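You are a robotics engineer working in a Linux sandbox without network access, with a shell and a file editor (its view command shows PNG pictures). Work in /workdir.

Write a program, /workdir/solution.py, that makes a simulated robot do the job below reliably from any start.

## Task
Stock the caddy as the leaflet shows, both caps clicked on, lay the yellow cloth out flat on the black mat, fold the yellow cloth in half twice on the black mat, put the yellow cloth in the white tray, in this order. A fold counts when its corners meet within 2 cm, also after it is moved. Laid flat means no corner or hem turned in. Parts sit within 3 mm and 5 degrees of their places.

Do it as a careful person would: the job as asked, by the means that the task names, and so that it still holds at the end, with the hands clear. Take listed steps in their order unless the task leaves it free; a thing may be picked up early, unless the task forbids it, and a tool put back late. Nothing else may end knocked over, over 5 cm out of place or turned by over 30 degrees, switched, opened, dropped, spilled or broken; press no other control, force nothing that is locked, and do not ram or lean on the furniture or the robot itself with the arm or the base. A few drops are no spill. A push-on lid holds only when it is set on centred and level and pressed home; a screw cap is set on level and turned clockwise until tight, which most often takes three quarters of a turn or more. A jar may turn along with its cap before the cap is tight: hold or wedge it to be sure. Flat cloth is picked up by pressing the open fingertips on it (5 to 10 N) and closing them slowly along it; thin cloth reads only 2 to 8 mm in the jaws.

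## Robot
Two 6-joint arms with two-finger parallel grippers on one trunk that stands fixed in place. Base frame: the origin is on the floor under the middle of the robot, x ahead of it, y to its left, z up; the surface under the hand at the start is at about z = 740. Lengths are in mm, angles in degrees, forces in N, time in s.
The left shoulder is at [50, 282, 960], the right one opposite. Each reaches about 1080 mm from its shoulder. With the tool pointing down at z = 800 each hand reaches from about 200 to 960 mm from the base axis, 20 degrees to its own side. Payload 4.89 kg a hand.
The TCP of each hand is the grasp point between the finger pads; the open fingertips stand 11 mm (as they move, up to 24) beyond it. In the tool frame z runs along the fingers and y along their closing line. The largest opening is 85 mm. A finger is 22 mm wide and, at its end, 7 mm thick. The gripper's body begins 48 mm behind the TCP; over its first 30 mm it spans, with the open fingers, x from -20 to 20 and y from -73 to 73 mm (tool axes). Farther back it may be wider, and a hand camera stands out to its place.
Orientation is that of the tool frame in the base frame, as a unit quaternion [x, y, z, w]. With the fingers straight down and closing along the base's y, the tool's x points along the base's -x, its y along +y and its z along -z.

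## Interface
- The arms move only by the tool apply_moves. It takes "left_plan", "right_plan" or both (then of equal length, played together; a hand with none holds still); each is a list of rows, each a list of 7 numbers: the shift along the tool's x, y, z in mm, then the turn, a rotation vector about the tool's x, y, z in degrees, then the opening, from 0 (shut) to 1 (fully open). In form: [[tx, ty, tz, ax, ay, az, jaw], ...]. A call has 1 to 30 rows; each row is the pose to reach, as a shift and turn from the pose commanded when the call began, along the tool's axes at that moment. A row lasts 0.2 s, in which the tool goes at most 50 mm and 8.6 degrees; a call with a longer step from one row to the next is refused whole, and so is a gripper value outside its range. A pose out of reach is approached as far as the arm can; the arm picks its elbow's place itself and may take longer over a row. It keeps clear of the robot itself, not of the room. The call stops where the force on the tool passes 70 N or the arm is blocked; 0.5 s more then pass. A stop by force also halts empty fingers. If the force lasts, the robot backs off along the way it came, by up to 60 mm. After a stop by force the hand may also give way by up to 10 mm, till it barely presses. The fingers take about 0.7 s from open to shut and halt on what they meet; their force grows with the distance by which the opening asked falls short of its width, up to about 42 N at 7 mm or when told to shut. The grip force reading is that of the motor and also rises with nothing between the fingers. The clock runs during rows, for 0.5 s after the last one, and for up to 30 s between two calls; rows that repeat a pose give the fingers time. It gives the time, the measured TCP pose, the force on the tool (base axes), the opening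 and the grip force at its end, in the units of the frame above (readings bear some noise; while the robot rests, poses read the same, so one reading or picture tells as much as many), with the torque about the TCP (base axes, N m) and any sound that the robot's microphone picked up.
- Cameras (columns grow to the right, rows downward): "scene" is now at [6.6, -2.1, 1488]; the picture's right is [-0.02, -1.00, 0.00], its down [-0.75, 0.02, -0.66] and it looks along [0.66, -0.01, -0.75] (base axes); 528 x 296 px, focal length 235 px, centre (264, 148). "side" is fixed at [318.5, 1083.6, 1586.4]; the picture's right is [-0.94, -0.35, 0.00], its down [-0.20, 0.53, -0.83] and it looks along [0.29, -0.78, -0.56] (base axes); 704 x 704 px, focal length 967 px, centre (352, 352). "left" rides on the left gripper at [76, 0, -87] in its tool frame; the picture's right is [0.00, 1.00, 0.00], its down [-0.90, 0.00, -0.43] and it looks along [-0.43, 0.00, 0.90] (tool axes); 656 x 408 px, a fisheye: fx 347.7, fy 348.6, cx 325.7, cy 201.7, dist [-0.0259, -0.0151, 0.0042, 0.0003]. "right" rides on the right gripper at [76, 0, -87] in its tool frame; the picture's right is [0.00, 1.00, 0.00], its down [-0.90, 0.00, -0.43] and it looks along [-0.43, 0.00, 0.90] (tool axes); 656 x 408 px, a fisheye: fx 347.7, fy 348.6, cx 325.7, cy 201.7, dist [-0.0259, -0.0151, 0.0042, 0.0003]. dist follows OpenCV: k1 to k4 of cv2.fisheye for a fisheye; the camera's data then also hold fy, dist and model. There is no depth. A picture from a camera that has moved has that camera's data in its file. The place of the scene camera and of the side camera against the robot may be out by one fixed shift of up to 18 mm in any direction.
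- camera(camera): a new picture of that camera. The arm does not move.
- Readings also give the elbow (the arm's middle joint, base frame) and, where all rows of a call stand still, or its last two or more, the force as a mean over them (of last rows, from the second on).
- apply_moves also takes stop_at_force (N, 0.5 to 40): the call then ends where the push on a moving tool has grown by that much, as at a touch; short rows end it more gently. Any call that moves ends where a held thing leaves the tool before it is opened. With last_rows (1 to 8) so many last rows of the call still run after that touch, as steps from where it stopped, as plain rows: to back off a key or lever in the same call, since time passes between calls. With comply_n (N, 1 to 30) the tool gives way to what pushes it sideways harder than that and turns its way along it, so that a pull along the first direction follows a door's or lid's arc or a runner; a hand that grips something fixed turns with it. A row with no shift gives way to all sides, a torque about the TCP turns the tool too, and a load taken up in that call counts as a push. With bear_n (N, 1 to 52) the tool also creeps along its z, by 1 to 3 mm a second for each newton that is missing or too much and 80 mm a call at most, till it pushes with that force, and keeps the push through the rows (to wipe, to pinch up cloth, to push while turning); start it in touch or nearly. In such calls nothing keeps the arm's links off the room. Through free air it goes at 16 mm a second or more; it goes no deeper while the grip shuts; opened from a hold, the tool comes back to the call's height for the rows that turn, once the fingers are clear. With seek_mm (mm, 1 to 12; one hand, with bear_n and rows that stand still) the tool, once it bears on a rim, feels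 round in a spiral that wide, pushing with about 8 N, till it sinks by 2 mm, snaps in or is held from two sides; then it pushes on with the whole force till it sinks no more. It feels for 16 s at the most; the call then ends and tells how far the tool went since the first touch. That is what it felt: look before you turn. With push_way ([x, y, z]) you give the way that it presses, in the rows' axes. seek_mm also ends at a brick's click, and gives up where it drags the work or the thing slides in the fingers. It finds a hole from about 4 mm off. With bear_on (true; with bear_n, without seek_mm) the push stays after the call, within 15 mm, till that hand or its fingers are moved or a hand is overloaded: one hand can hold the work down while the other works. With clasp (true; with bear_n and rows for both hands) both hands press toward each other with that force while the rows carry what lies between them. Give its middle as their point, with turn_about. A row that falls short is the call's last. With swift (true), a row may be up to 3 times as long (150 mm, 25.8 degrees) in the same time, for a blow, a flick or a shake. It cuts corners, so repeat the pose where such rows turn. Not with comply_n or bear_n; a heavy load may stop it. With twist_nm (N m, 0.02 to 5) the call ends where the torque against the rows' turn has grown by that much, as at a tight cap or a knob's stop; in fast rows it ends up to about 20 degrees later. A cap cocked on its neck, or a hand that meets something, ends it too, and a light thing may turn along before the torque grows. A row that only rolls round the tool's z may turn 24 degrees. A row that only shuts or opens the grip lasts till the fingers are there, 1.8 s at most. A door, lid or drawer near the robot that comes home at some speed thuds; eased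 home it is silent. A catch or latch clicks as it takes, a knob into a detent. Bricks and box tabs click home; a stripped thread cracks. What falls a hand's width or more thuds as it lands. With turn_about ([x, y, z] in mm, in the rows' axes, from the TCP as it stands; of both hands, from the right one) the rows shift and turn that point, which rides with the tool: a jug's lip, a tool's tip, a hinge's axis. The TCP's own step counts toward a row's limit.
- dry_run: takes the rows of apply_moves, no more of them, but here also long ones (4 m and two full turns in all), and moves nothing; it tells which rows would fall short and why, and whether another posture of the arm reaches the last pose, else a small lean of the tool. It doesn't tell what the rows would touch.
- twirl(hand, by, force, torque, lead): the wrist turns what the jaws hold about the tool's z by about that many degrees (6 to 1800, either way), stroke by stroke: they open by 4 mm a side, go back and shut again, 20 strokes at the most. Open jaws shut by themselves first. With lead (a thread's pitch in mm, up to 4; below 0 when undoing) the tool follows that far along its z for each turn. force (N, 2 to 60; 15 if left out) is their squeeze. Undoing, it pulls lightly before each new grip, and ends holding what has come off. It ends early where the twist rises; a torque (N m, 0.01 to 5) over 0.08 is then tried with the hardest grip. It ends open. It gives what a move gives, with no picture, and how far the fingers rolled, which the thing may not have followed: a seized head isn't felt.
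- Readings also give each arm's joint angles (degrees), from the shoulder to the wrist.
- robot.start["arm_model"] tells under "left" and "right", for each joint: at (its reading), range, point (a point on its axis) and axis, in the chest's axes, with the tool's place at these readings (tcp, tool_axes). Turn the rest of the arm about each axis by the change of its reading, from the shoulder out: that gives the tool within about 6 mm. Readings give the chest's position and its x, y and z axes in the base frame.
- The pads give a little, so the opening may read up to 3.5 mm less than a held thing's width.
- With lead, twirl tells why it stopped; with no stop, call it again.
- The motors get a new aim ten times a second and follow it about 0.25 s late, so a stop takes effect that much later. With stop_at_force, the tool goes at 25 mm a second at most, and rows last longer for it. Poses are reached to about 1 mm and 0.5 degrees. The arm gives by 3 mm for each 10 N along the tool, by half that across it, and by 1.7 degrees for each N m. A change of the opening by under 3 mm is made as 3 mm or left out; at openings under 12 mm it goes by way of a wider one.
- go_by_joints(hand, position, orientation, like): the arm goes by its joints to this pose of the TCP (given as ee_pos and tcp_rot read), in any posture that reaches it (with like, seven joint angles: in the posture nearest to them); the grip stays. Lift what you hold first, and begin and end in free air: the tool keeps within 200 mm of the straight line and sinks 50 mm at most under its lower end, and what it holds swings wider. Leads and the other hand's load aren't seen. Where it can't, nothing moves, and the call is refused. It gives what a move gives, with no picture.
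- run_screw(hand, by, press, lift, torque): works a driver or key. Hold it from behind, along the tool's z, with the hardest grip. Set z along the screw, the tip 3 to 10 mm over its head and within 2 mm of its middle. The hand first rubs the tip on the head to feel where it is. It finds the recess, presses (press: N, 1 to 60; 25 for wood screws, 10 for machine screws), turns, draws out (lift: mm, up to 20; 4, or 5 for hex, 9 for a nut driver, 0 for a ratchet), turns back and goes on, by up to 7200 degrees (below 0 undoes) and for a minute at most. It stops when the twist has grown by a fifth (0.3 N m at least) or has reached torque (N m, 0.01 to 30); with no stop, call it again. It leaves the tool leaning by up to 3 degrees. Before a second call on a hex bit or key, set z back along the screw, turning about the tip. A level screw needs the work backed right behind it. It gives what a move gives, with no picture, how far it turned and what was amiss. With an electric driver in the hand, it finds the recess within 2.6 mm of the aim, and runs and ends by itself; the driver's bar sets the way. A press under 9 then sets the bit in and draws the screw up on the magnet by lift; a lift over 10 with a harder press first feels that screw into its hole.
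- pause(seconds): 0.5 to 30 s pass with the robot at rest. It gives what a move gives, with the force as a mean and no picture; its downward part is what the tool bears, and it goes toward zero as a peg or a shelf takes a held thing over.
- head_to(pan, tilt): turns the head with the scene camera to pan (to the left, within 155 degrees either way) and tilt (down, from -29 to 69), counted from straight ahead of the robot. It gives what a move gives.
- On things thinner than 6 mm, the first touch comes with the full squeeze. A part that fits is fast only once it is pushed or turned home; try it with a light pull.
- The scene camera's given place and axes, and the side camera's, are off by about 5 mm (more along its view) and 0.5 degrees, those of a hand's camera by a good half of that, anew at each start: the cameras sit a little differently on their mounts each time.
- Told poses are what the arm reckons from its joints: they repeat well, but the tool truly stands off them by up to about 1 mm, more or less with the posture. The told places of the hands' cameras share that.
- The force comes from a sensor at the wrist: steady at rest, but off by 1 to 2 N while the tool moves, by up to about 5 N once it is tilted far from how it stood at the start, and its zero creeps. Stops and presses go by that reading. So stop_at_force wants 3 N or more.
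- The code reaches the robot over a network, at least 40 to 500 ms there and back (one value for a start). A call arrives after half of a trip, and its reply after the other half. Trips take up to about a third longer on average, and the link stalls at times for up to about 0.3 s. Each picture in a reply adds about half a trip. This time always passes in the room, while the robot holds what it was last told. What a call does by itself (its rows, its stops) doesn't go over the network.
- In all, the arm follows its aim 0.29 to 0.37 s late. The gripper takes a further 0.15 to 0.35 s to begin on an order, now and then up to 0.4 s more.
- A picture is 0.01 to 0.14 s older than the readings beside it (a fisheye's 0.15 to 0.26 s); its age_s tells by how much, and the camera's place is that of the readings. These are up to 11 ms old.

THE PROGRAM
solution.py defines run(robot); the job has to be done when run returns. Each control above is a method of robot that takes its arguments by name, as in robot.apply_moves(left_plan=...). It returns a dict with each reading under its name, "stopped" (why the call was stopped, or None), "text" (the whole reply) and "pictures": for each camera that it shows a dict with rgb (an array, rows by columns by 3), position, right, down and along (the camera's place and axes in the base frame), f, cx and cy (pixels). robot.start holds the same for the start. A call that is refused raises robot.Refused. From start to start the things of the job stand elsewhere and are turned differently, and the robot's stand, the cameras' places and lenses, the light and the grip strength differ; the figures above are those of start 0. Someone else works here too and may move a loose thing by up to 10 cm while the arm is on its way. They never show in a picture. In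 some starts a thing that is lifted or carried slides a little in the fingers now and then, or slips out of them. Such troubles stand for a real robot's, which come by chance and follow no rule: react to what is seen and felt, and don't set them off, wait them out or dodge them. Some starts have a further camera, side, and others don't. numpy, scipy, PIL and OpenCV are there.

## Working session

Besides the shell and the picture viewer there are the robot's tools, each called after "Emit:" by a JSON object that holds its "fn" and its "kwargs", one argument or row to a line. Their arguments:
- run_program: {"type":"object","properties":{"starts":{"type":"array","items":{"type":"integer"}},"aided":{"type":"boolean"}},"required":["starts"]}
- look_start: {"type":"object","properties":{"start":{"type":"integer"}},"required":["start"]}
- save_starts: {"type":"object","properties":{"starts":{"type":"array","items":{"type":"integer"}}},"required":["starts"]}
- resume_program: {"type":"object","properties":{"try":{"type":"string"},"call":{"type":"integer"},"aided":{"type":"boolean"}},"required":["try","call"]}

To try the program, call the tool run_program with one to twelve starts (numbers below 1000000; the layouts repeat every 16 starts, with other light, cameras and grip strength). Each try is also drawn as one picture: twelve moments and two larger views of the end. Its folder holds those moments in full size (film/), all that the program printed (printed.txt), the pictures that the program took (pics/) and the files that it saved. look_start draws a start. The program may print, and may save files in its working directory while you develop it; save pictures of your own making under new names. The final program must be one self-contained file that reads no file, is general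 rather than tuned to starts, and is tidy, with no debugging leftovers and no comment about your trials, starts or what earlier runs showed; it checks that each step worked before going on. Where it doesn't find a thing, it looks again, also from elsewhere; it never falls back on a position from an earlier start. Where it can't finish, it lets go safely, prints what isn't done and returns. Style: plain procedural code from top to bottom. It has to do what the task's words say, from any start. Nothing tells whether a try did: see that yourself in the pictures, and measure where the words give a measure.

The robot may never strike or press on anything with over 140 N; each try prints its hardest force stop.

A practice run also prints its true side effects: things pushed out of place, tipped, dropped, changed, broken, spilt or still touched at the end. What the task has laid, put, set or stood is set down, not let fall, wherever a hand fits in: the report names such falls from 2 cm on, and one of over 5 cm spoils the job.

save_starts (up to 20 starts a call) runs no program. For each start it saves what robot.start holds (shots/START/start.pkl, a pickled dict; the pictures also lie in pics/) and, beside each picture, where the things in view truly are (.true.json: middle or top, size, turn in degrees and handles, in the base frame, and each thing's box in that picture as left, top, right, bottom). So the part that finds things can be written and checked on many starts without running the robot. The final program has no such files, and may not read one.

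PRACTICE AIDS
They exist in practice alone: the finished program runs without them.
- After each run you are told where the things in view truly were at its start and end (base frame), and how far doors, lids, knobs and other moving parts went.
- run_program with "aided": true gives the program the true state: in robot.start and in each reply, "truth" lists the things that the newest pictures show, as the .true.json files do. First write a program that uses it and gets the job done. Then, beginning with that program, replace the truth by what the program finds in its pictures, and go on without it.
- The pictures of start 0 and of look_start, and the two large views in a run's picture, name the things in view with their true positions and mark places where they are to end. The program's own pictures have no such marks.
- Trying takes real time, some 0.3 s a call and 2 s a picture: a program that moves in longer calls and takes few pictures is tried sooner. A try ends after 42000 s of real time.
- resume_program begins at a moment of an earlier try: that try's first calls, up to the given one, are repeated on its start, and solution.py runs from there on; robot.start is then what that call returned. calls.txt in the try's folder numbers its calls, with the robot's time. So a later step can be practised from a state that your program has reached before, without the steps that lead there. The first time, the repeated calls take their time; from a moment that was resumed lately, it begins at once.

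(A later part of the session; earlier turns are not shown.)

```bash
cd /workdir && wc -l src/*.py && cat src/a_head.py src/b_motion.py
```

```text
  100 src/a_head.py
   79 src/b_motion.py
  274 src/c_vision.py
  152 src/d_parts.py
  348 src/e_caddy.py
  158 src/f_outline.py
  151 src/g_handle.py
  171 src/h_spread.py
  214 src/i_fold.py
   17 src/x_main.py
   54 src/z_debug.py
 1718 total
"""Stock the cleaning caddy, then lay the yellow cloth flat, fold it twice and put it in the tray."""
import cv2
import numpy as np
from scipy.optimize import least_squares
from scipy.spatial.transform import Rotation

TABLE = 740.0
MAT = 742.0
UP = np.array([0.0, 0.0, 1.0])
HANDS = ("left", "right")
SIDE = {"left": 1, "right": -1}
ARM_BASE = {hand: np.array([60.0, 420.0 * side]) for hand, side in SIDE.items()}
WRIST_OFFSET = 133.0
FULL = 85.0  # widest opening of the jaws
CAMERA = np.array([76.0, 0.0, -87.0])  # place of a hand's camera in its tool frame

now = {}    # the latest readings
asked = {}  # the opening last asked of each hand, mm
mount = {}  # how each hand's camera sits off its told place: shift in mm, turn in degrees
neutral = {}  # the mat's colour in each hand's camera, which all other colours are judged against


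class Stuck(Exception):
    """A step of the job can't be finished."""


# ---------------------------------------------------------------- geometry

def unit(v):
    v = np.asarray(v, float)
    return v / np.maximum(np.linalg.norm(v, axis=-1, keepdims=True), 1e-9)


def length(v):
    return np.linalg.norm(v, axis=-1)


def heading(v):
    return np.degrees(np.arctan2(v[1], v[0]))


def toward(angle):
    a = np.radians(angle)
    return np.stack([np.cos(a), np.sin(a)], -1)


def wrap(angle, period=360):
    return (angle + period / 2) % period - period / 2


def at(xy, z):
    """Points with the given plan position at height z."""
    xy = np.asarray(xy, float)[..., :2]
    return np.concatenate([xy, np.broadcast_to(z, xy.shape[:-1])[..., None]], -1)


def turn(rotvec):
    return Rotation.from_rotvec(np.array(rotvec, float), degrees=True).as_matrix()


def rotvec(matrix):
    return Rotation.from_matrix(matrix).as_rotvec(degrees=True)


def swing(a, b):
    """The shortest turn that takes direction a to direction b."""
    axis = np.cross(a, b)
    return turn(unit(axis) * np.degrees(np.arctan2(length(axis), np.dot(a, b))))


def down(yaw, pitch=0.0):
    """Tool pointing down. Its camera looks toward yaw, and a negative pitch leans the fingers that way."""
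    return turn(UP * yaw) @ turn([0, pitch, 0]) @ np.diag([-1.0, 1.0, -1.0])


def middle_yaw(hand, place):
    """The yaw at which the wrist is in the middle of its range when the tool points down at this place."""
    out = np.asarray(place)[:2] - ARM_BASE[hand]
    return heading(out) + SIDE[hand] * np.degrees(np.arcsin(min(1, WRIST_OFFSET / length(out))))


def lean_and_yaw(hand, place, axes):
    lean = swing(-UP, axes[:, 2])
    middle = middle_yaw(hand, place)
    return np.r_[rotvec(lean), middle + wrap(heading(-(lean.T @ axes)[:, 0]) - middle)]


def overreach(hand, place, pointing=-UP):
    """By how much a place of the TCP, with the fingers pointing this way, is out of reach."""
    return length(place - 265 * (pointing + UP) - at(ARM_BASE[hand], 670)) - 912


def tip(opening):
    """How far the fingertips stand beyond the TCP."""
    return np.sqrt(57.15 ** 2 - (opening / 2 - 5.8) ** 2) - 32.8


def ramp(value, zero, one):
    return np.clip((value - zero) / (one - zero), 0, 1)


# ---------------------------------------------------------------- moving

def pose(hand, readings=now):
    return np.array(readings[hand + "_ee_pos"], float), Rotation.from_quat(readings[hand + "_tcp_rot"]).as_matrix()


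def note(reply):
    now.clear()
    now.update(reply)


def fell_short(reply):
    return any("approached as far" in key for key in reply)


def as_rows(path, place, axes):
    return [[*map(float, (p - place) @ axes), *map(float, rotvec(axes.T @ a)), float(w / FULL)] for p, a, w in path]


def play(robot, paths, **options):
    """Run one path of (place, axes, opening) a hand. True if it ran to its end."""
    for first in range(0, len(next(iter(paths.values()))), 30):
        plans = {hand + "_plan": as_rows(path[first:first + 30], *(path[first - 1][:2] if first else pose(hand)))
                 for hand, path in paths.items()}
        asked.update({hand: path[:first + 30][-1][2] for hand, path in paths.items()})
        note(robot.apply_moves(**plans, **options))
        if now["stopped"] or fell_short(now):
            return False
    return True


def go_through(robot, ways, step=45, ease=1, settle=0, **options):
    """Take each hand through its list of goals (place, axes, opening); what is None or left out stays as it is."""
    knots, openings = {}, dict(asked)
    for hand, goals in ways.items():
        state = [*pose(hand), asked[hand]]
        knots[hand] = []
        for goal in [(), *goals]:
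            state = [old if new is None else new for old, new in zip(state, (*goal, None, None, None))]
            knots[hand].append(np.r_[state[0], lean_and_yaw(hand, *state[:2])])
        openings[hand] = state[2]
    spans = np.diff(list(knots.values()), axis=1)
    rows = np.maximum(length(spans[..., :3]) / step, (length(spans[..., 3:6]) + np.abs(spans[..., 6])) / 8.2).max(0)
    times = np.r_[0, np.cumsum(rows + 1e-6)]
    count = int(np.ceil(times[-1]))
    ticks = times[-1] * np.r_[np.cumsum(np.convolve(np.ones(count) / count, np.ones(ease) / ease)), np.ones(settle)]
    paths = {}
    for hand in ways:
        states = np.transpose([np.interp(ticks, times, column) for column in np.transpose(knots[hand])])
        paths[hand] = [(v[:3], turn(v[3:6]) @ down(v[6]), openings[hand]) for v in states]
    return play(robot, paths, **options)


def go_all(robot, goals, **options):
    return go_through(robot, {hand: [goal] for hand, goal in goals.items()}, **options)


def go(robot, hand, place=None, axes=None, opening=None, **options):
    return go_all(robot, {hand: (place, axes, opening)}, **options)


def shift(robot, hand, by, **options):
    return go(robot, hand, pose(hand)[0] + by, **options)


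def rise(robot, hands, z, **options):
    low = {hand: (at(pose(hand)[0], z),) for hand in hands if pose(hand)[0][2] < z - 3}
    return not low or go_all(robot, low, **options)


def jaws(robot, hands, opening):
    return play(robot, {hand: [(*pose(hand), opening)] for hand in hands})


def park(robot, hands):
    rise(robot, hands, 900)
    go_all(robot, {hand: ([430, 440 * SIDE[hand], 1000], down(0), FULL) for hand in hands})
```

```bash
cd /workdir && cat src/f_outline.py src/g_handle.py
```

```text
# ---------------------------------------------------------------- seeing the cloth

CLOTH = 290.0  # the length of its sides


def left_of(v):
    return np.stack([-v[..., 1], v[..., 0]], -1)


def area_of(outline):
    return cv2.contourArea(np.float32(outline), True)


def depth_in(outline, point):
    """How far a point lies inside an outline; negative outside."""
    return cv2.pointPolygonTest(np.float32(outline), (float(point[0]), float(point[1])), True)


def trace_outline(views, low, high, z=MAT + 2):
    """The cloth's outline in plan, anticlockwise with a point every 2 mm, and whether all of it was in view."""
    grid = at(plan_grid(low, high, 1.5), z)
    seen = sum(shown(view, grid) for view in views)
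    weights = [shown(view, grid) * unit(view["position"] - grid)[..., 2] ** 16 for view in views]
    yellow = sum(w * colour_at(view, "yellow", grid) for w, view in zip(weights, views)) / (sum(weights) + 1e-12)
    blobs = cv2.findContours(np.uint8(cv2.GaussianBlur(yellow, (0, 0), 0.7).T > 0.5), cv2.RETR_EXTERNAL, cv2.CHAIN_APPROX_NONE)[0]
    cells = max(blobs, key=cv2.contourArea)[:, 0] if blobs else None
    if cells is None or cv2.contourArea(cells) < 900:
        return None, False
    whole = (cv2.erode(np.uint8(seen > 0.5), np.ones((7, 7)))[tuple(cells.T)] == 0).sum() < 4
    points = np.mean([np.roll(grid[tuple(cells.T)][:, :2], k, 0) for k in (-1, 0, 1)], 0)
    points = points if area_of(points) > 0 else points[::-1]
    along = np.r_[0, np.cumsum(length(np.diff(points, axis=0)))]
    return np.transpose([np.interp(np.arange(0, along[-1], 2), along, column) for column in points.T]), whole


def see_cloth(robot, mat, hand="right"):
    """The cloth's outline, from as many views as it takes to see all of it."""
    views, outline = [], None
    for x, y, pitch in ((-170, 50 * SIDE[hand], 5), (-10, 70 * SIDE[hand], 0), (50, -330, -12), (-170, -330, 5), (-60, 150, -10)):
        if hand == "right" or y > -200:
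            rise(robot, [hand], 900)
            views.append(look_from(robot, hand, at(on_mat(mat, x, y), 1170), 0, pitch))
            outline, whole = trace_outline(views, mat[0][:2] - [330, 600], mat[0][:2] + [560, 450])
            if whole and len(views) > 1:
                break
    if outline is None:
        raise Stuck("the yellow cloth was not found")
    trace("outline", len(views), whole, area_of(outline) / CLOTH ** 2, in_mat(mat, outline).min(0), in_mat(mat, outline).max(0))
    keep("outline", (views, outline))
    return outline


def corners_of(outline):
    """The outline's sharp corners: their index, place, the ways of the sides before and after, and their angle."""
    before, after = np.roll(outline, 18, 0) - outline, np.roll(outline, -18, 0) - outline
    angles = (heading(before.T) - heading(after.T)) % 360
    sharpest = angles <= np.min([np.roll(angles, k) for k in range(-12, 13)], 0)
    corners = []
    for i in np.flatnonzero(sharpest & (angles < 128)):
        sides = [outline[(i + way * np.arange(6, 31)) % len(outline)] for way in (-1, 1)]
        back, ahead = (unit(side[-8:].mean(0) - side[:8].mean(0)) for side in sides)
        corners.append(dict(index=i, place=outline[i], back=back, ahead=ahead, angle=(heading(back) - heading(ahead)) % 360))
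    return corners


def stretch_of(outline, first, last):
    return outline[np.arange(first, first + (last - first) % len(outline) + 1) % len(outline)]


def bow_of(points):
    """How far a stretch of outline strays from the straight line between its ends."""
    return np.abs((points - points[0]) @ left_of(unit(points[-1] - points[0]))).max()


def whole_hems(outline):
    """The stretches of the outline that look like a whole hem: their two corners, and how far they are from perfect."""
    corners, hems = corners_of(outline), []
    for a, b in zip(corners, corners[1:] + corners[:1]):
        span = length(b["place"] - a["place"])
        if CLOTH - 50 < span < CLOTH + 14:
            bow = bow_of(stretch_of(outline, a["index"], b["index"]))
            flaw = abs(span - CLOTH) / 40 + bow / 30 + (abs(a["angle"] - 90) + abs(b["angle"] - 90)) / 40
            if flaw < 2.2:
                hems.append((a, b, flaw))
    return hems


def quad_of(outline):
    """The corners, anticlockwise, of the four-sided figure whose sides best follow the outline."""
    corners = cv2.boxPoints(cv2.minAreaRect(np.float32(outline))).astype(float)
    corners = corners if area_of(corners) > 0 else corners[::-1]
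    ends = [length(outline - corner).argmin() for corner in corners]
    lines = []
    for k in range(4):
        side = stretch_of(outline, ends[k], ends[(k + 1) % 4])
        if len(side) < 20:
            return corners
        way, point = cv2.fitLine(np.float32(side[4:-4]), cv2.DIST_HUBER, 0, 0.01, 0.01).reshape(2, 2)
        lines.append(np.r_[left_of(way), -left_of(way) @ point])
    meets = np.cross(np.roll(lines, 1, 0), lines)
    return meets[:, :2] / meets[:, 2:] if np.abs(meets[:, 2]).min() > 0.5 else corners


def quad_toward(outline, way):
    """The outline's four corners, anticlockwise, beginning with the two that lie farthest back along a way."""
    quad = quad_of(outline)
    return np.roll(quad, -((quad + np.roll(quad, -1, 0)) @ way).argmin(), 0)


def sides_of(quad):
    return length(np.roll(quad, -1, 0) - quad)


def nearest_on(outline, point):
    return outline[length(outline - point).argmin()]


def turned_in(outline):
    """Where corners and hems fall short of the outline's four-sided figure: how far, the place, and the way outward."""
    quad, flaws = quad_of(outline), []
    for a, b in zip(quad, np.roll(quad, -1, 0)):
        flaws.append((-depth_in(outline, a), a, unit(a - quad.mean(0))))
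        worst = min(np.linspace(a, b, 21)[4:-4], key=lambda point: depth_in(outline, point))
        flaws.append((-depth_in(outline, worst), worst, left_of(unit(a - b))))
    trace("flat?", area_of(outline) / CLOTH ** 2, sides_of(quad), np.array([flaw[0] for flaw in flaws[1::2]]), np.array([flaw[0] for flaw in flaws[::2]]))
    return [flaw for flaw in flaws if flaw[0] > 10]


def on_the_mat(mat, outline):
    return outside_box(in_mat(mat, outline), *MAT_HALF).max() < -3


def lies_flat(outline):
    """Whether the whole cloth is spread out, with no corner or hem turned in."""
    return area_of(outline) > 0.96 * CLOTH ** 2 and sides_of(quad_of(outline)).min() > CLOTH - 10 and not turned_in(outline)


def lies_folded(outline, folds):
    """Whether the outline is that of the cloth folded in half so often. Layers that are askew make it too large."""
    quad = quad_of(outline)
    halves = CLOTH / 2 + 3
    surplus = np.sort(sides_of(quad)) - [halves, halves, *[CLOTH if folds == 1 else halves] * 2]
    ragged = max(abs(depth_in(quad, point)) for point in outline)
    blunt = max(-depth_in(outline, corner) for corner in quad)
    trace("folded?", folds, surplus, ragged, blunt)
    return -20 < surplus.min() and surplus.max() < 18 and ragged < 16 and blunt < 20


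def still_there(view, outline, place):
    """Whether the cloth near a place still lies as the outline has it."""
    spots = plan_grid(place[:2] - 70, place[:2] + 71, 10).reshape(-1, 2)
    depths = np.array([depth_in(outline, spot) for spot in spots])
    telling = (np.abs(depths) > 12) & (shown(view, at(spots, MAT)) > 0.9)
    agree = ((colour_at(view, "yellow", at(spots, MAT)) > 0.4) == (depths > 0))[telling]
    trace("still there", agree.mean(), len(agree))
    return agree.sum() >= 0.8 * len(agree)


# ---------------------------------------------------------------- handling the cloth

TRAY_HALF = 102.5
TRAY_RIM = 764.0
BITE = 32.0  # how much of a hem is gathered into the jaws


def tray_pattern(xy):
    out = outside_box(xy, TRAY_HALF, TRAY_HALF)
    return np.where((out > -30) & (out < 12), -np.sign(out), 0)


def tray_in(views, near):
    """The middle of the tray's rim and its axes, or None if the views don't show it near that place."""
    spot, yaw, score = match_plan(views, "white", TRAY_RIM, near - 280, near + 280, tray_pattern, 170, range(-44, 46, 2), 3)
    trace("tray", spot, yaw, score)
    return (at(spot, TRAY_RIM), turn(UP * yaw)) if score > 0.5 else None


def find_tray(robot, mat):
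    for x, y in ((-70, -365), (-130, -440), (20, -300)):
        spot = on_mat(mat, x, y)
        for _ in range(2):
            rise(robot, ["right"], 900)
            tray = tray_in([look_from(robot, "right", at(spot, 1120), 0, 22)], spot)
            if tray is None:
                break
            if length(tray[0][:2] - spot) < 50:
                return tray
            spot = tray[0][:2]
    raise Stuck("the white tray was not found")


def off_caddy(room, points):
    return outside_box(in_mat(room["caddy"], points), *CADDY_HALF)


def awkwardness(room, hand, points):
    """How far points lie out of a hand's reach, off the table or too near to what stands on it."""
    x, y = in_mat(room["mat"], points).T
    off_rim = np.abs(outside_box(in_mat(room["tray"], points), TRAY_HALF, TRAY_HALF))
    limits = [overreach(hand, at(points, 840)), -MAT_HALF[0] + 12 - x, x - np.where(y > -330, 220, 300), -480 - y,
              4 * (30 - off_rim), 4 * (60 - off_caddy(room, points))]
    return np.maximum(limits, 0).sum(0)


def fingertips(hand):
    place, axes = pose(hand)
    return place + axes[:, 2] * tip(0)


def tips_at(point, yaw, lean=(0.0, 0.0)):
    """The pose with the shut fingertips at a point and the hand leaning toward lean, whose length is in degrees."""
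    axes = turn(at(left_of(np.asarray(lean, float)), 0)) @ down(yaw)
    return point - axes[:, 2] * tip(0), axes


def grip_at(room, anchor, outward, liked=50):
    """A way to set the fingers on the cloth: the inner one at anchor, the outer one outward of it, and the yaw."""
    yaw = liked + wrap(heading(outward) + 90 - liked, 180)
    room_for_camera = [off_caddy(room, anchor + 20 * outward + side * CAMERA[0] * toward(yaw)) for side in (-1, 1)]
    return anchor, outward, yaw + 180 * (room_for_camera[0] < min(35, room_for_camera[1]))


def stance(grip, opening, z, drop):
    """The goal that has the inner fingertip over the grip's anchor at height z, and the outer one lower by drop."""
    anchor, outward, yaw = grip
    axes = tips_at(np.zeros(3), yaw, outward * np.degrees(drop / max(opening + 7, 23)))[1]
    return at(anchor, z) - axes[:, 2] * tip(opening) + axes[:, 1] * np.sign(axes[:2, 1] @ outward) * opening / 2, axes, opening


def hover(robot, grips, opening, drop):
    """Bring the fingers down to just over the cloth. True if nothing was in the way."""
    high = 900 if any(length(pose(hand)[0][:2] - grip[0]) > 90 for hand, grip in grips.items()) else 830
    rise(robot, grips, high)
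    ways = {hand: [stance(grip, opening, z, drop) for z in (high - 25, high - 35, MAT + 50)] for hand, grip in grips.items()}
    if not go_through(robot, ways, settle=1):
        return False
    go_all(robot, {hand: stance(grip, opening, MAT + 12, drop) for hand, grip in grips.items()}, step=5, stop_at_force=6)
    return all(pose(hand)[0][2] - tip(opening) < MAT + 18 for hand in grips)


def press_cloth(robot, hands, force):
    """Bear on the cloth till the fingertips have flattened it and sink no further."""
    for rows in (9, 4, 4, 4, 4):
        before = {hand: pose(hand)[0][2] for hand in hands}
        play(robot, {hand: [(*pose(hand), asked[hand])] * rows for hand in hands}, bear_n=force)
        if all(before[hand] - pose(hand)[0][2] < 0.6 and now[hand + "_force"][2] > force / 2 for hand in hands):
            break


def work_fingers(robot, grips, openings, drop):
    """Press the fingers on the cloth and take them through these openings, while the inner ones stay in their places."""
    first = openings[0]
    press_cloth(robot, grips, 7)
    levels = {hand: pose(hand)[0][2] - stance(grip, first, 0, drop)[0][2] for hand, grip in grips.items()}
    trace("levels", np.array(list(levels.values())) - MAT)
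    play(robot, {hand: [stance(grip, opening, levels[hand], drop) for opening in openings] for hand, grip in grips.items()}, bear_n=7)


def has_cloth(hand):
    return asked[hand] == 0 and now[hand + "_width"] > 0.4


def pinch(robot, outline, grips, drop=0.5):
    """Gather the cloth outward of each anchor into the jaws. True if all hands then hold it."""
    todo, opening = grips, BITE + 10
    for _ in range(2):
        if not hover(robot, todo, opening, drop):
            return False
        if todo is grips and not all(still_there(look(robot, hand), outline, grip[0]) for hand, grip in grips.items()):
            return False
        work_fingers(robot, todo, [*np.linspace(opening, 12, int(opening / 6)), 0, 0, 0, 0], drop)
        go_all(robot, {hand: (pose(hand)[0] + 12 * UP,) for hand in todo}, step=5)
        keep("shot", [look(robot, hand) for hand in todo])
        todo = {hand: (anchor - 8 * outward, outward, yaw) for hand, (anchor, outward, yaw) in todo.items() if not has_cloth(hand)}
        opening += 12
        if not todo:
            break
    return all(has_cloth(hand) for hand in grips)


def lift_off(robot, hands, z=830):
    """Raise open hands clear of the cloth. Cloth that drops off a finger stops the move, which is then taken up again."""
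    for _ in range(3):
        if rise(robot, hands, z, step=20):
            break


def through(stations):
    """The way of each hand through stations that give the goals of both."""
    return {hand: [station[hand] for station in stations] for hand in HANDS}


def carry(robot, ways, **options):
    """Take the cloth through way points. True if the hands got there and still hold it."""
    return go_through(robot, ways, **options) and all(has_cloth(hand) for hand in ways)


def leave_cloth(robot, mat, hands):
    """Bring whatever cloth these hands hold down to the table, open them and lift them clear."""
    holding = [hand for hand in hands if has_cloth(hand)]
    if holding:
        over_table = {hand: pose(hand)[0] + mat[1][:, 0] * max(0, -195 - in_mat(mat, fingertips(hand))[0]) for hand in holding}
        go_all(robot, {hand: (at(place, min(place[2], 860)),) for hand, place in over_table.items()}, ease=2)
        go_all(robot, {hand: (at(place, min(place[2], 790)),) for hand, place in over_table.items()}, step=5, stop_at_force=5)
    if any(asked[hand] == 0 for hand in hands):
        jaws(robot, hands, 50)
    lift_off(robot, hands, 900)
```

```bash
cd /workdir && cat src/h_spread.py
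```

```text
# ---------------------------------------------------------------- laying the cloth out

HANG = 320.0  # the height over the mat at which the cloth hangs clear of it
SLACK = 16.0
BACK_TO_BACK = (-90, 90)  # the yaws of the hands with their cameras outward


def inward_at(outline, point):
    inward = unit(outline[length(outline - point) < 70].mean(0) - point)
    return inward if depth_in(outline, point + 40 * inward) > 8 else unit(outline.mean(0) - point)


def take_anywhere(robot, room, outline, tries):
    """Pinch the top layer with the right hand: first at the outline's tip, on later tries at other places beside it."""
    inward = np.array([inward_at(outline, point) for point in outline])
    awkward = awkwardness(room, "right", outline + 18 * inward)
    wanted = (length(outline - outline.mean(0)) - 3 * awkward).argmax() + (tries > 0) * (-1) ** tries * (50 + 8 * (tries % 3))
    best = (length(outline - outline[wanted % len(outline)]) + 10 * awkward).argmin()
    trace("anywhere", in_mat(room["mat"], outline[best]), awkward[best])
    return awkward[best] < 25 and pinch(robot, outline, {"right": grip_at(room, outline[best] + 60 * inward[best], -inward[best])}, 0.3)


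def take_trailing(robot, room, hand, holder, merit_of):
    """Pinch the very tip that trails behind the holder. True if the hand then holds it."""
    mat = room["mat"]
    go(robot, hand, opening=FULL, settle=1)
    view = look_from(robot, hand, at(on_mat(mat, 10, 15) if hand == "left" else on_mat(room["middle"], 40, -55), 1130), 0, 22)
    outline, _ = trace_outline([view], mat[0][:2] - [220, 300], mat[0][:2] + [280, 280])
    keep("outline", ([view], outline))
    if outline is None:
        return False
    apart = length(outline - fingertips(holder)[:2])
    point = outline[merit_of(in_mat(mat, outline)[:, 0], apart).argmax()]
    point = min([corner["place"] for corner in corners_of(outline) if length(corner["place"] - point) < 30] or [point], key=lambda place: length(place - point))
    outward = unit(point - outline[length(outline - point) < 40].mean(0))
    grips = {hand: grip_at(room, point - V["tip"] * outward, outward, -70 * SIDE[hand])}
    trace("tip", in_mat(mat, point), length(point - fingertips(holder)[:2]))
    return length(point - fingertips(holder)[:2]) > 170 and handy(room, grips) and pinch(robot, outline, grips)


def lay_train(robot, mat):
    """Let the cloth hang from the right hand and drag it across the mat, so that it trails out straight."""
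    far, near = on_mat(mat, 165, 50), on_mat(mat, -235, -200)
    lean = -45 * unit(far - ARM_BASE["right"])
    lift = [(at(pose("right")[0], 930) + at(lean, 0),), tips_at(at(on_mat(mat, 60, -120), MAT + 390), 0, lean),
            tips_at(at(far, MAT + 370), -40, lean)]
    drag = [tips_at(at((far + near) / 2, MAT + 130), -40), tips_at(at(near, MAT + 45), -40)]
    return carry(robot, {"right": lift}, step=35, ease=5, settle=2) and carry(robot, {"right": drag}, ease=2)


def between_hands(place, span, yaws, x, z, lean=0.0):
    """Poses of both hands, side by side ahead of a place on the mat and leaning toward the robot."""
    ahead = place[1][:2, 0]
    return {hand: tips_at(at(on_mat(place, x, SIDE[hand] * span / 2), MAT + z), heading(ahead) + yaw, -lean * ahead)
            for hand, yaw in zip(HANDS, yaws)}


def span_now():
    return length(fingertips("left") - fingertips("right"))


def carry_between(robot, place, span, yaws, stations, **options):
    return carry(robot, through([between_hands(place, span, yaws, *station) for station in stations]), **options)


def hang_between(robot, place, yaws):
    """Lift the cloth by both hands, a little slack, and swing it round till it hangs across a place on the mat."""
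    left, right = fingertips("left"), fingertips("right")
    first, last = heading(left - right), heading(place[1][:, 1])
    ways = {hand: [] for hand in HANDS}
    for share, z in ((0, 70), (0.25, 180), (0.5, 250), (0.75, 300), (1, HANG)):
        middle = (1 - share) * (left + right)[:2] / 2 + share * place[0][:2]
        across = toward(first + share * wrap(last - first)) * (span_now() / 2 - SLACK / 2 * ramp(share, -0.1, 0.25))
        for hand, yaw in zip(HANDS, yaws):
            yaw = (1 - share) * lean_and_yaw(hand, *pose(hand))[3] + share * (last - 90 + yaw)
            ways[hand].append(tips_at(at(middle + SIDE[hand] * across, MAT + z), yaw))
    return carry(robot, ways, step=35, ease=4)


def draw_out(robot, place, yaws):
    """Lift the cloth and part the hands till it is taut. True if they then still hold it."""
    if not hang_between(robot, place, yaws):
        return False
    carry_between(robot, place, 400, yaws, [(0, HANG)], step=4, stop_at_force=3)
    trace("span", span_now())
    return all(has_cloth(hand) for hand in HANDS)


def lay_down(robot, place, span, yaws):
    """Lay the cloth that hangs by a hem down toward the robot, and sweep that hem out flat."""
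    far = CLOTH / 2
    if carry_between(robot, place, span, yaws, [(far + 45, 310, 20), (far + 45, 280, 20), (80 - far, 45), (30 - far, 7)], ease=3):
        jaws(robot, HANDS, 50)
        sweep = [place[1] @ step for step in ((0, 0, -3), (-62, 0, -3), (-66, 0, 30))]
        go_through(robot, {hand: [(pose(hand)[0] + step,) for step in sweep] for hand in HANDS}, step=12)


def open_out(robot, room):
    """From the right hand's hold on any part of the cloth, get hold of two corners and lay it down by them.

    What trails farthest behind one hand is a corner. What then trails behind both is a neighbour of that corner.
    The first may be twisted, so the cloth is laid askew, with the hem beside the second easy to get at.
    """
    mat, place = room["mat"], room["middle"]
    if (lay_train(robot, mat) and take_trailing(robot, room, "left", "right", lambda x, apart: apart) and draw_out(robot, place, (0, 0))
            and carry_between(robot, place, span_now() - 25, (0, 0), [(190, 310, 20), (190, 240, 20), (70, 70), (-120, 45)], ease=3)):
        leave_cloth(robot, mat, ["right"])
        if take_trailing(robot, room, "right", "left", lambda x, apart: x - np.maximum(apart - CLOTH, 0)) and draw_out(robot, place, (0, 90)):
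            lay_down(robot, (place[0] + [15, 15, 0], turn(15 * UP) @ place[1]), span_now() - 12, (0, 90))


def hem_grips(room, outline, left, right, outward, margins):
    """Grips for both hands, back to back, on the hem between two corners."""
    along = unit(left - right)
    points = left - margins[0] * along, right + margins[1] * along
    return {hand: grip_at(room, nearest_on(outline, point) - BITE * outward, outward, heading(-SIDE[hand] * along))
            for hand, point in zip(HANDS, points)}


def handy(room, grips):
    return all(awkwardness(room, hand, grip[0] + 20 * grip[1]) < 8 for hand, grip in grips.items())


def best_hem(room, outline):
    """Grips on the hem that promises most. The far one is liked best, for laying by it turns what is tucked under up."""
    if area_of(outline) > 0.88 * CLOTH ** 2:
        quad = quad_of(outline)
        short = [max(0, -depth_in(outline, corner)) for corner in quad]
        hems = [(quad[k - 1], quad[k], 1.3 * short[k - 1], 1.3 * short[k], (short[k - 1] + short[k]) / 80) for k in range(4)]
    else:
        hems = [(a["place"], b["place"], 0, 0, flaw) for a, b, flaw in whole_hems(outline)]
    choices = []
    for a, b, short_a, short_b, flaw in hems:
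        outward = left_of(unit(a - b))
        for left, right, shorts in ((a, b, (short_a, short_b)), (b, a, (short_b, short_a))):
            grips = hem_grips(room, outline, left, right, outward, np.clip(shorts, V["margin"], 60))
            if -8 < heading(left - right) < 135 and handy(room, grips):
                choices.append((flaw - 0.5 * outward[0], grips))
    trace("hems", [round(float(hem[-1]), 2) for hem in hems], [round(float(choice[0]), 2) for choice in choices])
    return min(choices, key=lambda choice: choice[0])[1] if choices else None


def spread_cloth(robot, room, outline):
    """Work on the cloth till it lies flat on the mat. Gives its outline."""
    starts, lays_left = 0, 3 * (area_of(outline) > 0.6 * CLOTH ** 2)
    for _ in range(40):
        if lies_flat(outline) and on_the_mat(room["mat"], outline):
            return outline
        grips = best_hem(room, outline) if lays_left and area_of(outline) > 0.4 * CLOTH ** 2 else None
        if grips:
            trace("DO hem")
            if pinch(robot, outline, grips) and hang_between(robot, room["middle"], BACK_TO_BACK):
                lay_down(robot, room["middle"], span_now() + SLACK, BACK_TO_BACK)
            outline = stand_back(robot, room["mat"])
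            lays_left = (lays_left - 1) * (area_of(outline) > 0.6 * CLOTH ** 2)
        else:
            trace("DO open")
            if take_anywhere(robot, room, outline, starts % 3):
                open_out(robot, room)
            outline = stand_back(robot, room["mat"])
            starts, lays_left = starts + 1, 5
    raise Stuck("the cloth could not be laid out flat")


def stand_back(robot, mat):
    """Let go of the cloth and see how it lies."""
    leave_cloth(robot, mat, HANDS)
    park(robot, ["left"])
    return see_cloth(robot, mat)
```

```bash
cd /workdir && cat src/i_fold.py src/x_main.py src/z_debug.py x_cloth.py
```

```text
# ---------------------------------------------------------------- taking the cloth at the table's edge
# A pinch from above would crease the hems and could miss a layer, so the jaws take all layers by their faces.

TABLE_EDGE = -MAT_HALF[0] - 10  # in the mat's frame
OVERHANG = 22.0
TILT = 35.0  # how far the hands lean toward the robot to get under it
TOW_POINT = 46.0  # how far inside its leading side the cloth is pressed when it is towed


def side_by_side(middle, yaw, lean, span=100.0):
    """Poses of both hands back to back, with their fingertips either side of a point, leaning back from yaw."""
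    left = at(toward(yaw + 90), 0)
    poses = {}
    for hand, side in SIDE.items():
        axes = turn(-lean * left) @ tips_at(middle, yaw - 90 * side, max(16 - span / 10, -6) * side * left[:2])[1]
        poses[hand] = middle + span / 2 * side * left - axes[:, 2] * tip(0), axes
    return poses


def cramped(poses):
    """Whether a wrist would come too near to its own shoulder."""
    return any(length((place - 265 * axes[:, 2])[:2] - ARM_BASE[hand]) < 292 for hand, (place, axes) in poses.items())


def lane_of(mat):
    """The stretch of the table's edge, in the mat's frame, at which the cloth is taken."""
    roomy = [y for y in range(-70, 131, 5)
             if not cramped(side_by_side(at(on_mat(mat, TABLE_EDGE - OVERHANG, y), MAT), heading(mat[1][:, 0]), TILT))]
    if not roomy:
        raise Stuck("there is no room for the hands at the table's edge")
    return roomy[0], min(roomy[-1], roomy[0] + 80)


def tow(robot, outline, tracks, opening=50.0):
    """Press the fingertips on the cloth and slide it, all its layers as one, through each hand's places and yaws."""
    grips = {hand: (place - opening / 2 * toward(yaw + 90), toward(yaw + 90), yaw) for hand, ((place, yaw), *_) in tracks.items()}
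    if not (hover(robot, grips, opening, 0) and still_there(look(robot, "right"), outline, grips["right"][0])):
        return False
    press_cloth(robot, grips, 6)
    ways = {hand: [(at(place, pose(hand)[0][2]), down(yaw)) for place, yaw in track[1:]] for hand, track in tracks.items()}
    return go_through(robot, ways, step=14, settle=1, bear_n=6)


def tow_to_edge(robot, room, outline, quad):
    """Turn the quad's first side toward the robot and bring it over the table's edge. True if the hands got there.

    Limp cloth follows only where it is pressed: the open cloth at both near corners, the folded strip at both ends.
    """
    mat, (width, extent) = room["mat"], sides_of(quad)[:2]
    first = heading(quad[0] - quad[1]) - 90
    by, reach = wrap(heading(mat[1][:, 0]) - first), extent / 2 - TOW_POINT
    if width > 220:
        spots, drift = {"left": (-reach, 100, 0), "right": (-reach, -100, 0)}, 0
    elif extent > 220:
        spots, drift = {"left": (reach, 0, -180), "right": (-reach, 0, 0)}, -by
    else:
        spots, drift = {"right": (-reach, 0, 0)}, by
    x, y = in_mat(mat, quad.mean(0))
    back, aside = x - (TABLE_EDGE - OVERHANG + extent / 2), np.clip(y + drift, *room["lane"]) - y
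    course = [(on_mat(mat, x - back * t ** 2, y + aside * t * (2 - t)), first + by * t) for t in np.linspace(0, 1, 10)]
    return tow(robot, outline, {hand: [(middle + ahead * toward(yaw) + left * toward(yaw + 90), yaw + twist) for middle, yaw in course]
                                for hand, (ahead, left, twist) in spots.items()})


def take_by_faces(robot, mat, outline, quad):
    """Get a finger of each hand under the overhang, raise it and shut the jaws on it. True if both hands then hold it."""
    y, span = in_mat(mat, quad[:2].mean(0))[1], max(100, min(sides_of(quad)[0] - 2 * V["face"], 2 * sides_of(quad)[0] - 200))

    def lower_tips_at(x, z, opening=80.0, wider=0):
        poses = side_by_side(at(on_mat(mat, TABLE_EDGE + x, y), MAT + z), heading(mat[1][:, 0]), TILT, span)
        return {hand: (place + axes @ [0, SIDE[hand] * opening / 2, tip(0) - tip(opening)] + wider * SIDE[hand] * mat[1][:, 1], axes, opening)
                for hand, (place, axes) in poses.items()}

    def creep(*spots):
        return go_through(robot, through([lower_tips_at(*spot) for spot in spots]), step=5, stop_at_force=6)

    rise(robot, HANDS, 900)
    if not (go_through(robot, through([lower_tips_at(80, 110, wider=40), lower_tips_at(-32, 25)]))
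            and still_there(look(robot, "right"), outline, quad[1])):
        return False
    if not creep((-28, -20)):
        return False
    creep((-26, -34), (-5, -34))
    keep("shot", [look(robot, hand) for hand in HANDS])
    # The upper fingertips keep close over the cloth, so that its corners can't flop over as they are raised.
    top, clear = (4, 7) if span > 200 else (8, 20)
    spots = [(np.interp(z, [-34, -24, -10, 0, 11], [-5, -8, -7, -5, 1]), z, np.clip((clear - z) / np.sin(np.radians(TILT)), 12, 80))
             for z in np.linspace(-34, top, 17)]
    if not play(robot, through([lower_tips_at(*spot) for spot in spots]), stop_at_force=8):
        jaws(robot, HANDS, 50)
        creep((-32, 25))
        return False
    keep("shot", [look(robot, hand) for hand in HANDS])
    play(robot, through([lower_tips_at(*spots[-1][:2], opening) for opening in [*np.arange(spots[-1][2] - 7, 12, -7), 0, 0, 0, 0, 0]]))
    keep("shot", [look(robot, hand) for hand in HANDS])
    return all(has_cloth(hand) for hand in HANDS)


def side_to_take(mat, outline):
    """The cloth's corners, beginning with the side to take: the near one, or the right one if a fresh fold lies near."""
    quad = quad_toward(outline, mat[1][:2, 0])
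    width, extent = sides_of(quad)[:2]
    fresh_fold = extent < 220 and (width > 220 or in_mat(mat, quad[0])[0] > TABLE_EDGE + 60)
    return np.roll(quad, -1, 0) if fresh_fold else quad


def take_at_edge(robot, room, outline):
    """Bring a side of the cloth over the table's edge and take it. Gives where the cloth's corners lay, or None."""
    mat = room["mat"]
    quad = side_to_take(mat, outline)
    width, extent = sides_of(quad).reshape(2, 2).mean(0)
    for _ in range(5):
        # An overhang droops and a creased hem stands up, so the corners of that side are reckoned from the other two.
        quad[:2] = quad[:1:-1] + (extent if extent < 220 else CLOTH + 5) * unit(quad[:2].sum(0) - quad[2:].sum(0))
        overhang = TABLE_EDGE - in_mat(mat, quad[:2])[:, 0]
        trace("edge", overhang, in_mat(mat, quad[:2].mean(0))[1], room["lane"])
        if overhang.min() < OVERHANG - 9 or overhang.max() > OVERHANG + 12:
            if not tow_to_edge(robot, room, outline, quad):
                break
        elif take_by_faces(robot, mat, outline, quad):
            return quad
        outline = stand_back(robot, mat)
        quad = quad_toward(outline, mat[1][:2, 0])
        if abs(sides_of(quad)[2] - width) > 20:
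            break
    return None


# ---------------------------------------------------------------- folding and putting away

def fold_in_half(robot, room, outline):
    """One side goes over onto the opposite one."""
    quad = take_at_edge(robot, room, outline)
    if quad is None:
        return
    mat, way = room["mat"], left_of(unit(quad[2] - quad[3]))
    x, y = in_mat(mat, quad[:2].mean(0))
    start, end = on_mat(mat, TABLE_EDGE, y), quad[2:].mean(0) - (TABLE_EDGE - x + V["short"]) * way
    first = heading(mat[1][:, 0])
    last = 2 * heading(way) - first
    stations = []
    for a in np.linspace(0.35, np.pi, 9):
        point, share = at((start + end - np.cos(a) * (end - start)) / 2, MAT + 11 + 70 * np.sin(a)), ramp(a, 0.7, 2.6)
        stations.append(side_by_side(point, first + share * (last - first), TILT - share * (TILT + 15), span_now()))
    if carry(robot, through(stations), step=25, ease=2, settle=1):
        keep("shot", [look(robot, hand) for hand in HANDS])
        jaws(robot, HANDS, 45)
        keep("shot", [look(robot, hand) for hand in HANDS])


def over_tray(tray, x, z):
    """Poses of both hands over the tray. They lean toward the robot, which lengthens their reach, as far as there is room."""
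    yaw = heading(tray[1][:, 0])
    lean = next((lean for lean in (25, 20, 15, 10, 5) if not cramped(side_by_side(at(on_mat(tray, -70, 0), MAT), yaw, lean))), 0)
    return side_by_side(at(on_mat(tray, x, 0), MAT + z), yaw, lean)


def hang_over_tray(robot, room):
    """Lift the cloth and bring it over the tray, wherever that is by then. True if it hangs there."""
    mat = room["mat"]
    held = (fingertips("left") + fingertips("right")) / 2
    lift = [side_by_side(held + mat[1] @ [x, 0, z], heading(mat[1][:, 0]), lean) for x, z, lean in ((25, 70, 25), (100, 175, 15))]
    if not carry(robot, through(lift), step=25, ease=3):
        return False
    keep("shot", [look(robot, hand) for hand in HANDS])
    for _ in range(3):
        if not carry(robot, through([over_tray(room["tray"], 30, 185)]), step=25, ease=4, settle=2):
            return False
        before = room["tray"]
        room["tray"] = tray_in([look(robot, hand) for hand in HANDS], before[0][:2]) or before
        if length(room["tray"][0] - before[0]) < 15:
            break
    return True


def put_away(robot, room, outline):
    """Take the folded cloth by its hems, let it hang, and lay it into the tray with its crease first."""
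    room["tray"] = find_tray(robot, room["mat"])
    if take_at_edge(robot, room, outline) is not None and hang_over_tray(robot, room):
        laying = [over_tray(room["tray"], x, z) for x, z in ((74, 160), (74, 120), (8, 82), (-25, 44), (-37, 14))]
        if carry(robot, through(laying), step=15, ease=3):
            jaws(robot, HANDS, 36)
            away = [room["tray"][1] @ [x, 0, z] for x, z in ((-20, 3), (-30, 30), (-10, 90))]
            go_through(robot, {hand: [(pose(hand)[0] + step,) for step in away] for hand in HANDS}, step=10)


def in_tray(tray, outline):
    return outside_box(in_mat(tray, outline), TRAY_HALF, TRAY_HALF).max() < -1


def fold_and_put_away(robot, mat, caddy):
    """Each step is judged by how the cloth lies after it. After a spoilt one the cloth is laid out afresh."""
    lane = lane_of(mat)
    middle = at(on_mat(mat, np.clip(620 - mat[0][0], -60, 25), lane[0] + 20), MAT), mat[1]
    room = dict(mat=mat, caddy=caddy, tray=find_tray(robot, mat), lane=lane, middle=middle)
    outline, folds = see_cloth(robot, mat), 0
    for _ in range(24):
        if folds == 0:
            outline = spread_cloth(robot, room, outline)
        trace("DO", ["fold1", "fold2", "tray"][folds])
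        if folds < 2:
            fold_in_half(robot, room, outline)
        else:
            put_away(robot, room, outline)
        outline = stand_back(robot, mat)
        if folds < 2 and lies_folded(outline, folds + 1) and on_the_mat(mat, outline):
            folds += 1
        elif not (folds and lies_folded(outline, folds)):
            folds = 0
        elif in_tray(room["tray"], outline):
            return
    raise Stuck("the cloth could not be folded and put in the tray")


def run(robot):
    note(robot.start)
    for hand in HANDS:
        asked[hand], mount[hand] = FULL, np.zeros(6)
    try:
        park(robot, ["right"])
        mat = find_mat(robot, "left")
        caddy = stock_caddy(robot, mat)
        park(robot, ["left"])
        find_mat(robot, "right")
        fold_and_put_away(robot, mat, caddy)
        park(robot, HANDS)
        print("Done.")
    except (Stuck, robot.Refused) as trouble:
        print("Not done:", trouble)


import pickle as _pk, time as _time, sys as _sys
np.set_printoptions(precision=2, suppress=True, linewidth=220)
_log = []
_n = [0]
_C = []
def _w(*a):
    with open('log.txt', 'a') as f: f.write(' '.join('%.2f' % x if isinstance(x, (float, np.floating)) else str(x).replace('\n', '') for x in a) + '\n')
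def trace(*a): _w('  #', *a)
def keep(name, obj):
    if name == 'outline' and _C:
        c = np.array(_C[0]['own_corners']); _w('  # TRUE', c.astype(int).tolist(), _C[0]['lies_open'], _C[0]['top_z'], 'CENTRE', *((obj[1].min(0) + obj[1].max(0)) / 2 if obj[1] is not None else (0, 0)), 'gaps', sorted(round(float(length(c[i] - c[j]))) for i in range(4) for j in range(i)))
    if name == 'outline' and obj[1] is not None:
        views, o = obj; c = (o.min(0) + o.max(0)) / 2; g = at(plan_grid(c - 230, c + 230, 1.0)[:460, :460], MAT + 2)
        w = [shown(v, g) * unit(v['position'] - g)[..., 2] ** 16 + 1e-12 for v in views]
        im = (sum(a[..., None] * sample(v['rgb'], project(v, g)) for a, v in zip(w, views)) / sum(w)[..., None]).astype(np.uint8)
        for p in o[::3]: cv2.circle(im, tuple(np.round(p - c + 230).astype(int)[::-1].tolist()), 0, (255, 0, 0), -1)
        cv2.imwrite('o%03d.png' % _n[0], im[::-1, ::-1, ::-1])
_T0 = _time.time()
LIMIT = 3300
class _Spy:
    def __init__(self, robot): self.r = robot; self.start = robot.start; self.Refused = robot.Refused; self.T = {}
    def __getattr__(self, name):
        f = getattr(self.r, name)
        def call(**k):
            if _time.time() - _T0 > LIMIT: raise Stuck('time')
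            t0 = _time.time(); r = f(**k); _n[0] += 1
            fr = _sys._getframe(1); names = []
            while fr and fr.f_code.co_name != 'run': names.append(fr.f_code.co_name); fr = fr.f_back
            who = '/'.join([n for n in names if n not in ('play', 'go_all', 'go', 'look', 'look_from')][:2][::-1])
            if name == 'camera':
                p = r['pictures'][k['camera']]
                _pk.dump((dict(p, rgb=None), r.get('truth'), {a: b for a, b in now.items() if a not in ('pictures', 'arm_model')}, dict(mount), dict(neutral)), open('%03d_%s.pkl' % (_n[0], k['camera']), 'wb'))
                new = []
                for t in r.get('truth') or []:
                    if t['name'] == 'yellow cloth': _C[:] = [t]; v = (np.array(t['own_corners']).astype(int).tolist(), t['lies_open'], t['top_z'])
                    elif 'tilt' in t: v = ([int(x) for x in t['centre']], t['tilt'])
                    else: continue
                    if self.T.get(t['name']) != v: new.append((t['name'], *v))
                    self.T[t['name']] = v
                _w(_n[0], 'CAM', k['camera'], who, *new)
            elif name != 'dry_run':
                hs = [h for h in HANDS if h + '_plan' in k] or HANDS
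                _w(_n[0], who, len(k.get(hs[0] + '_plan', [])), 't%.0f' % r['time_s'], '%.0fs' % (_time.time() - t0),
                   *['%s %s F%s w%s g%.0f' % (h[0], r[h + '_ee_pos'], [round(x) for x in r[h + '_force']], r[h + '_width'], r[h + '_finger_force']) for h in hs],
                   (r['stopped'] or '')[11:75], r.get('heard', ''), *[a[:40] for a in r if 'approached' in a or 'meet' in a])
            return r
        return call
_run = run
def run(robot):
    t0 = _time.time()
    _run(_Spy(robot))
    _w('real time', _time.time() - t0)
V = dict(tip=30, margin=36, short=7, face=13)
```

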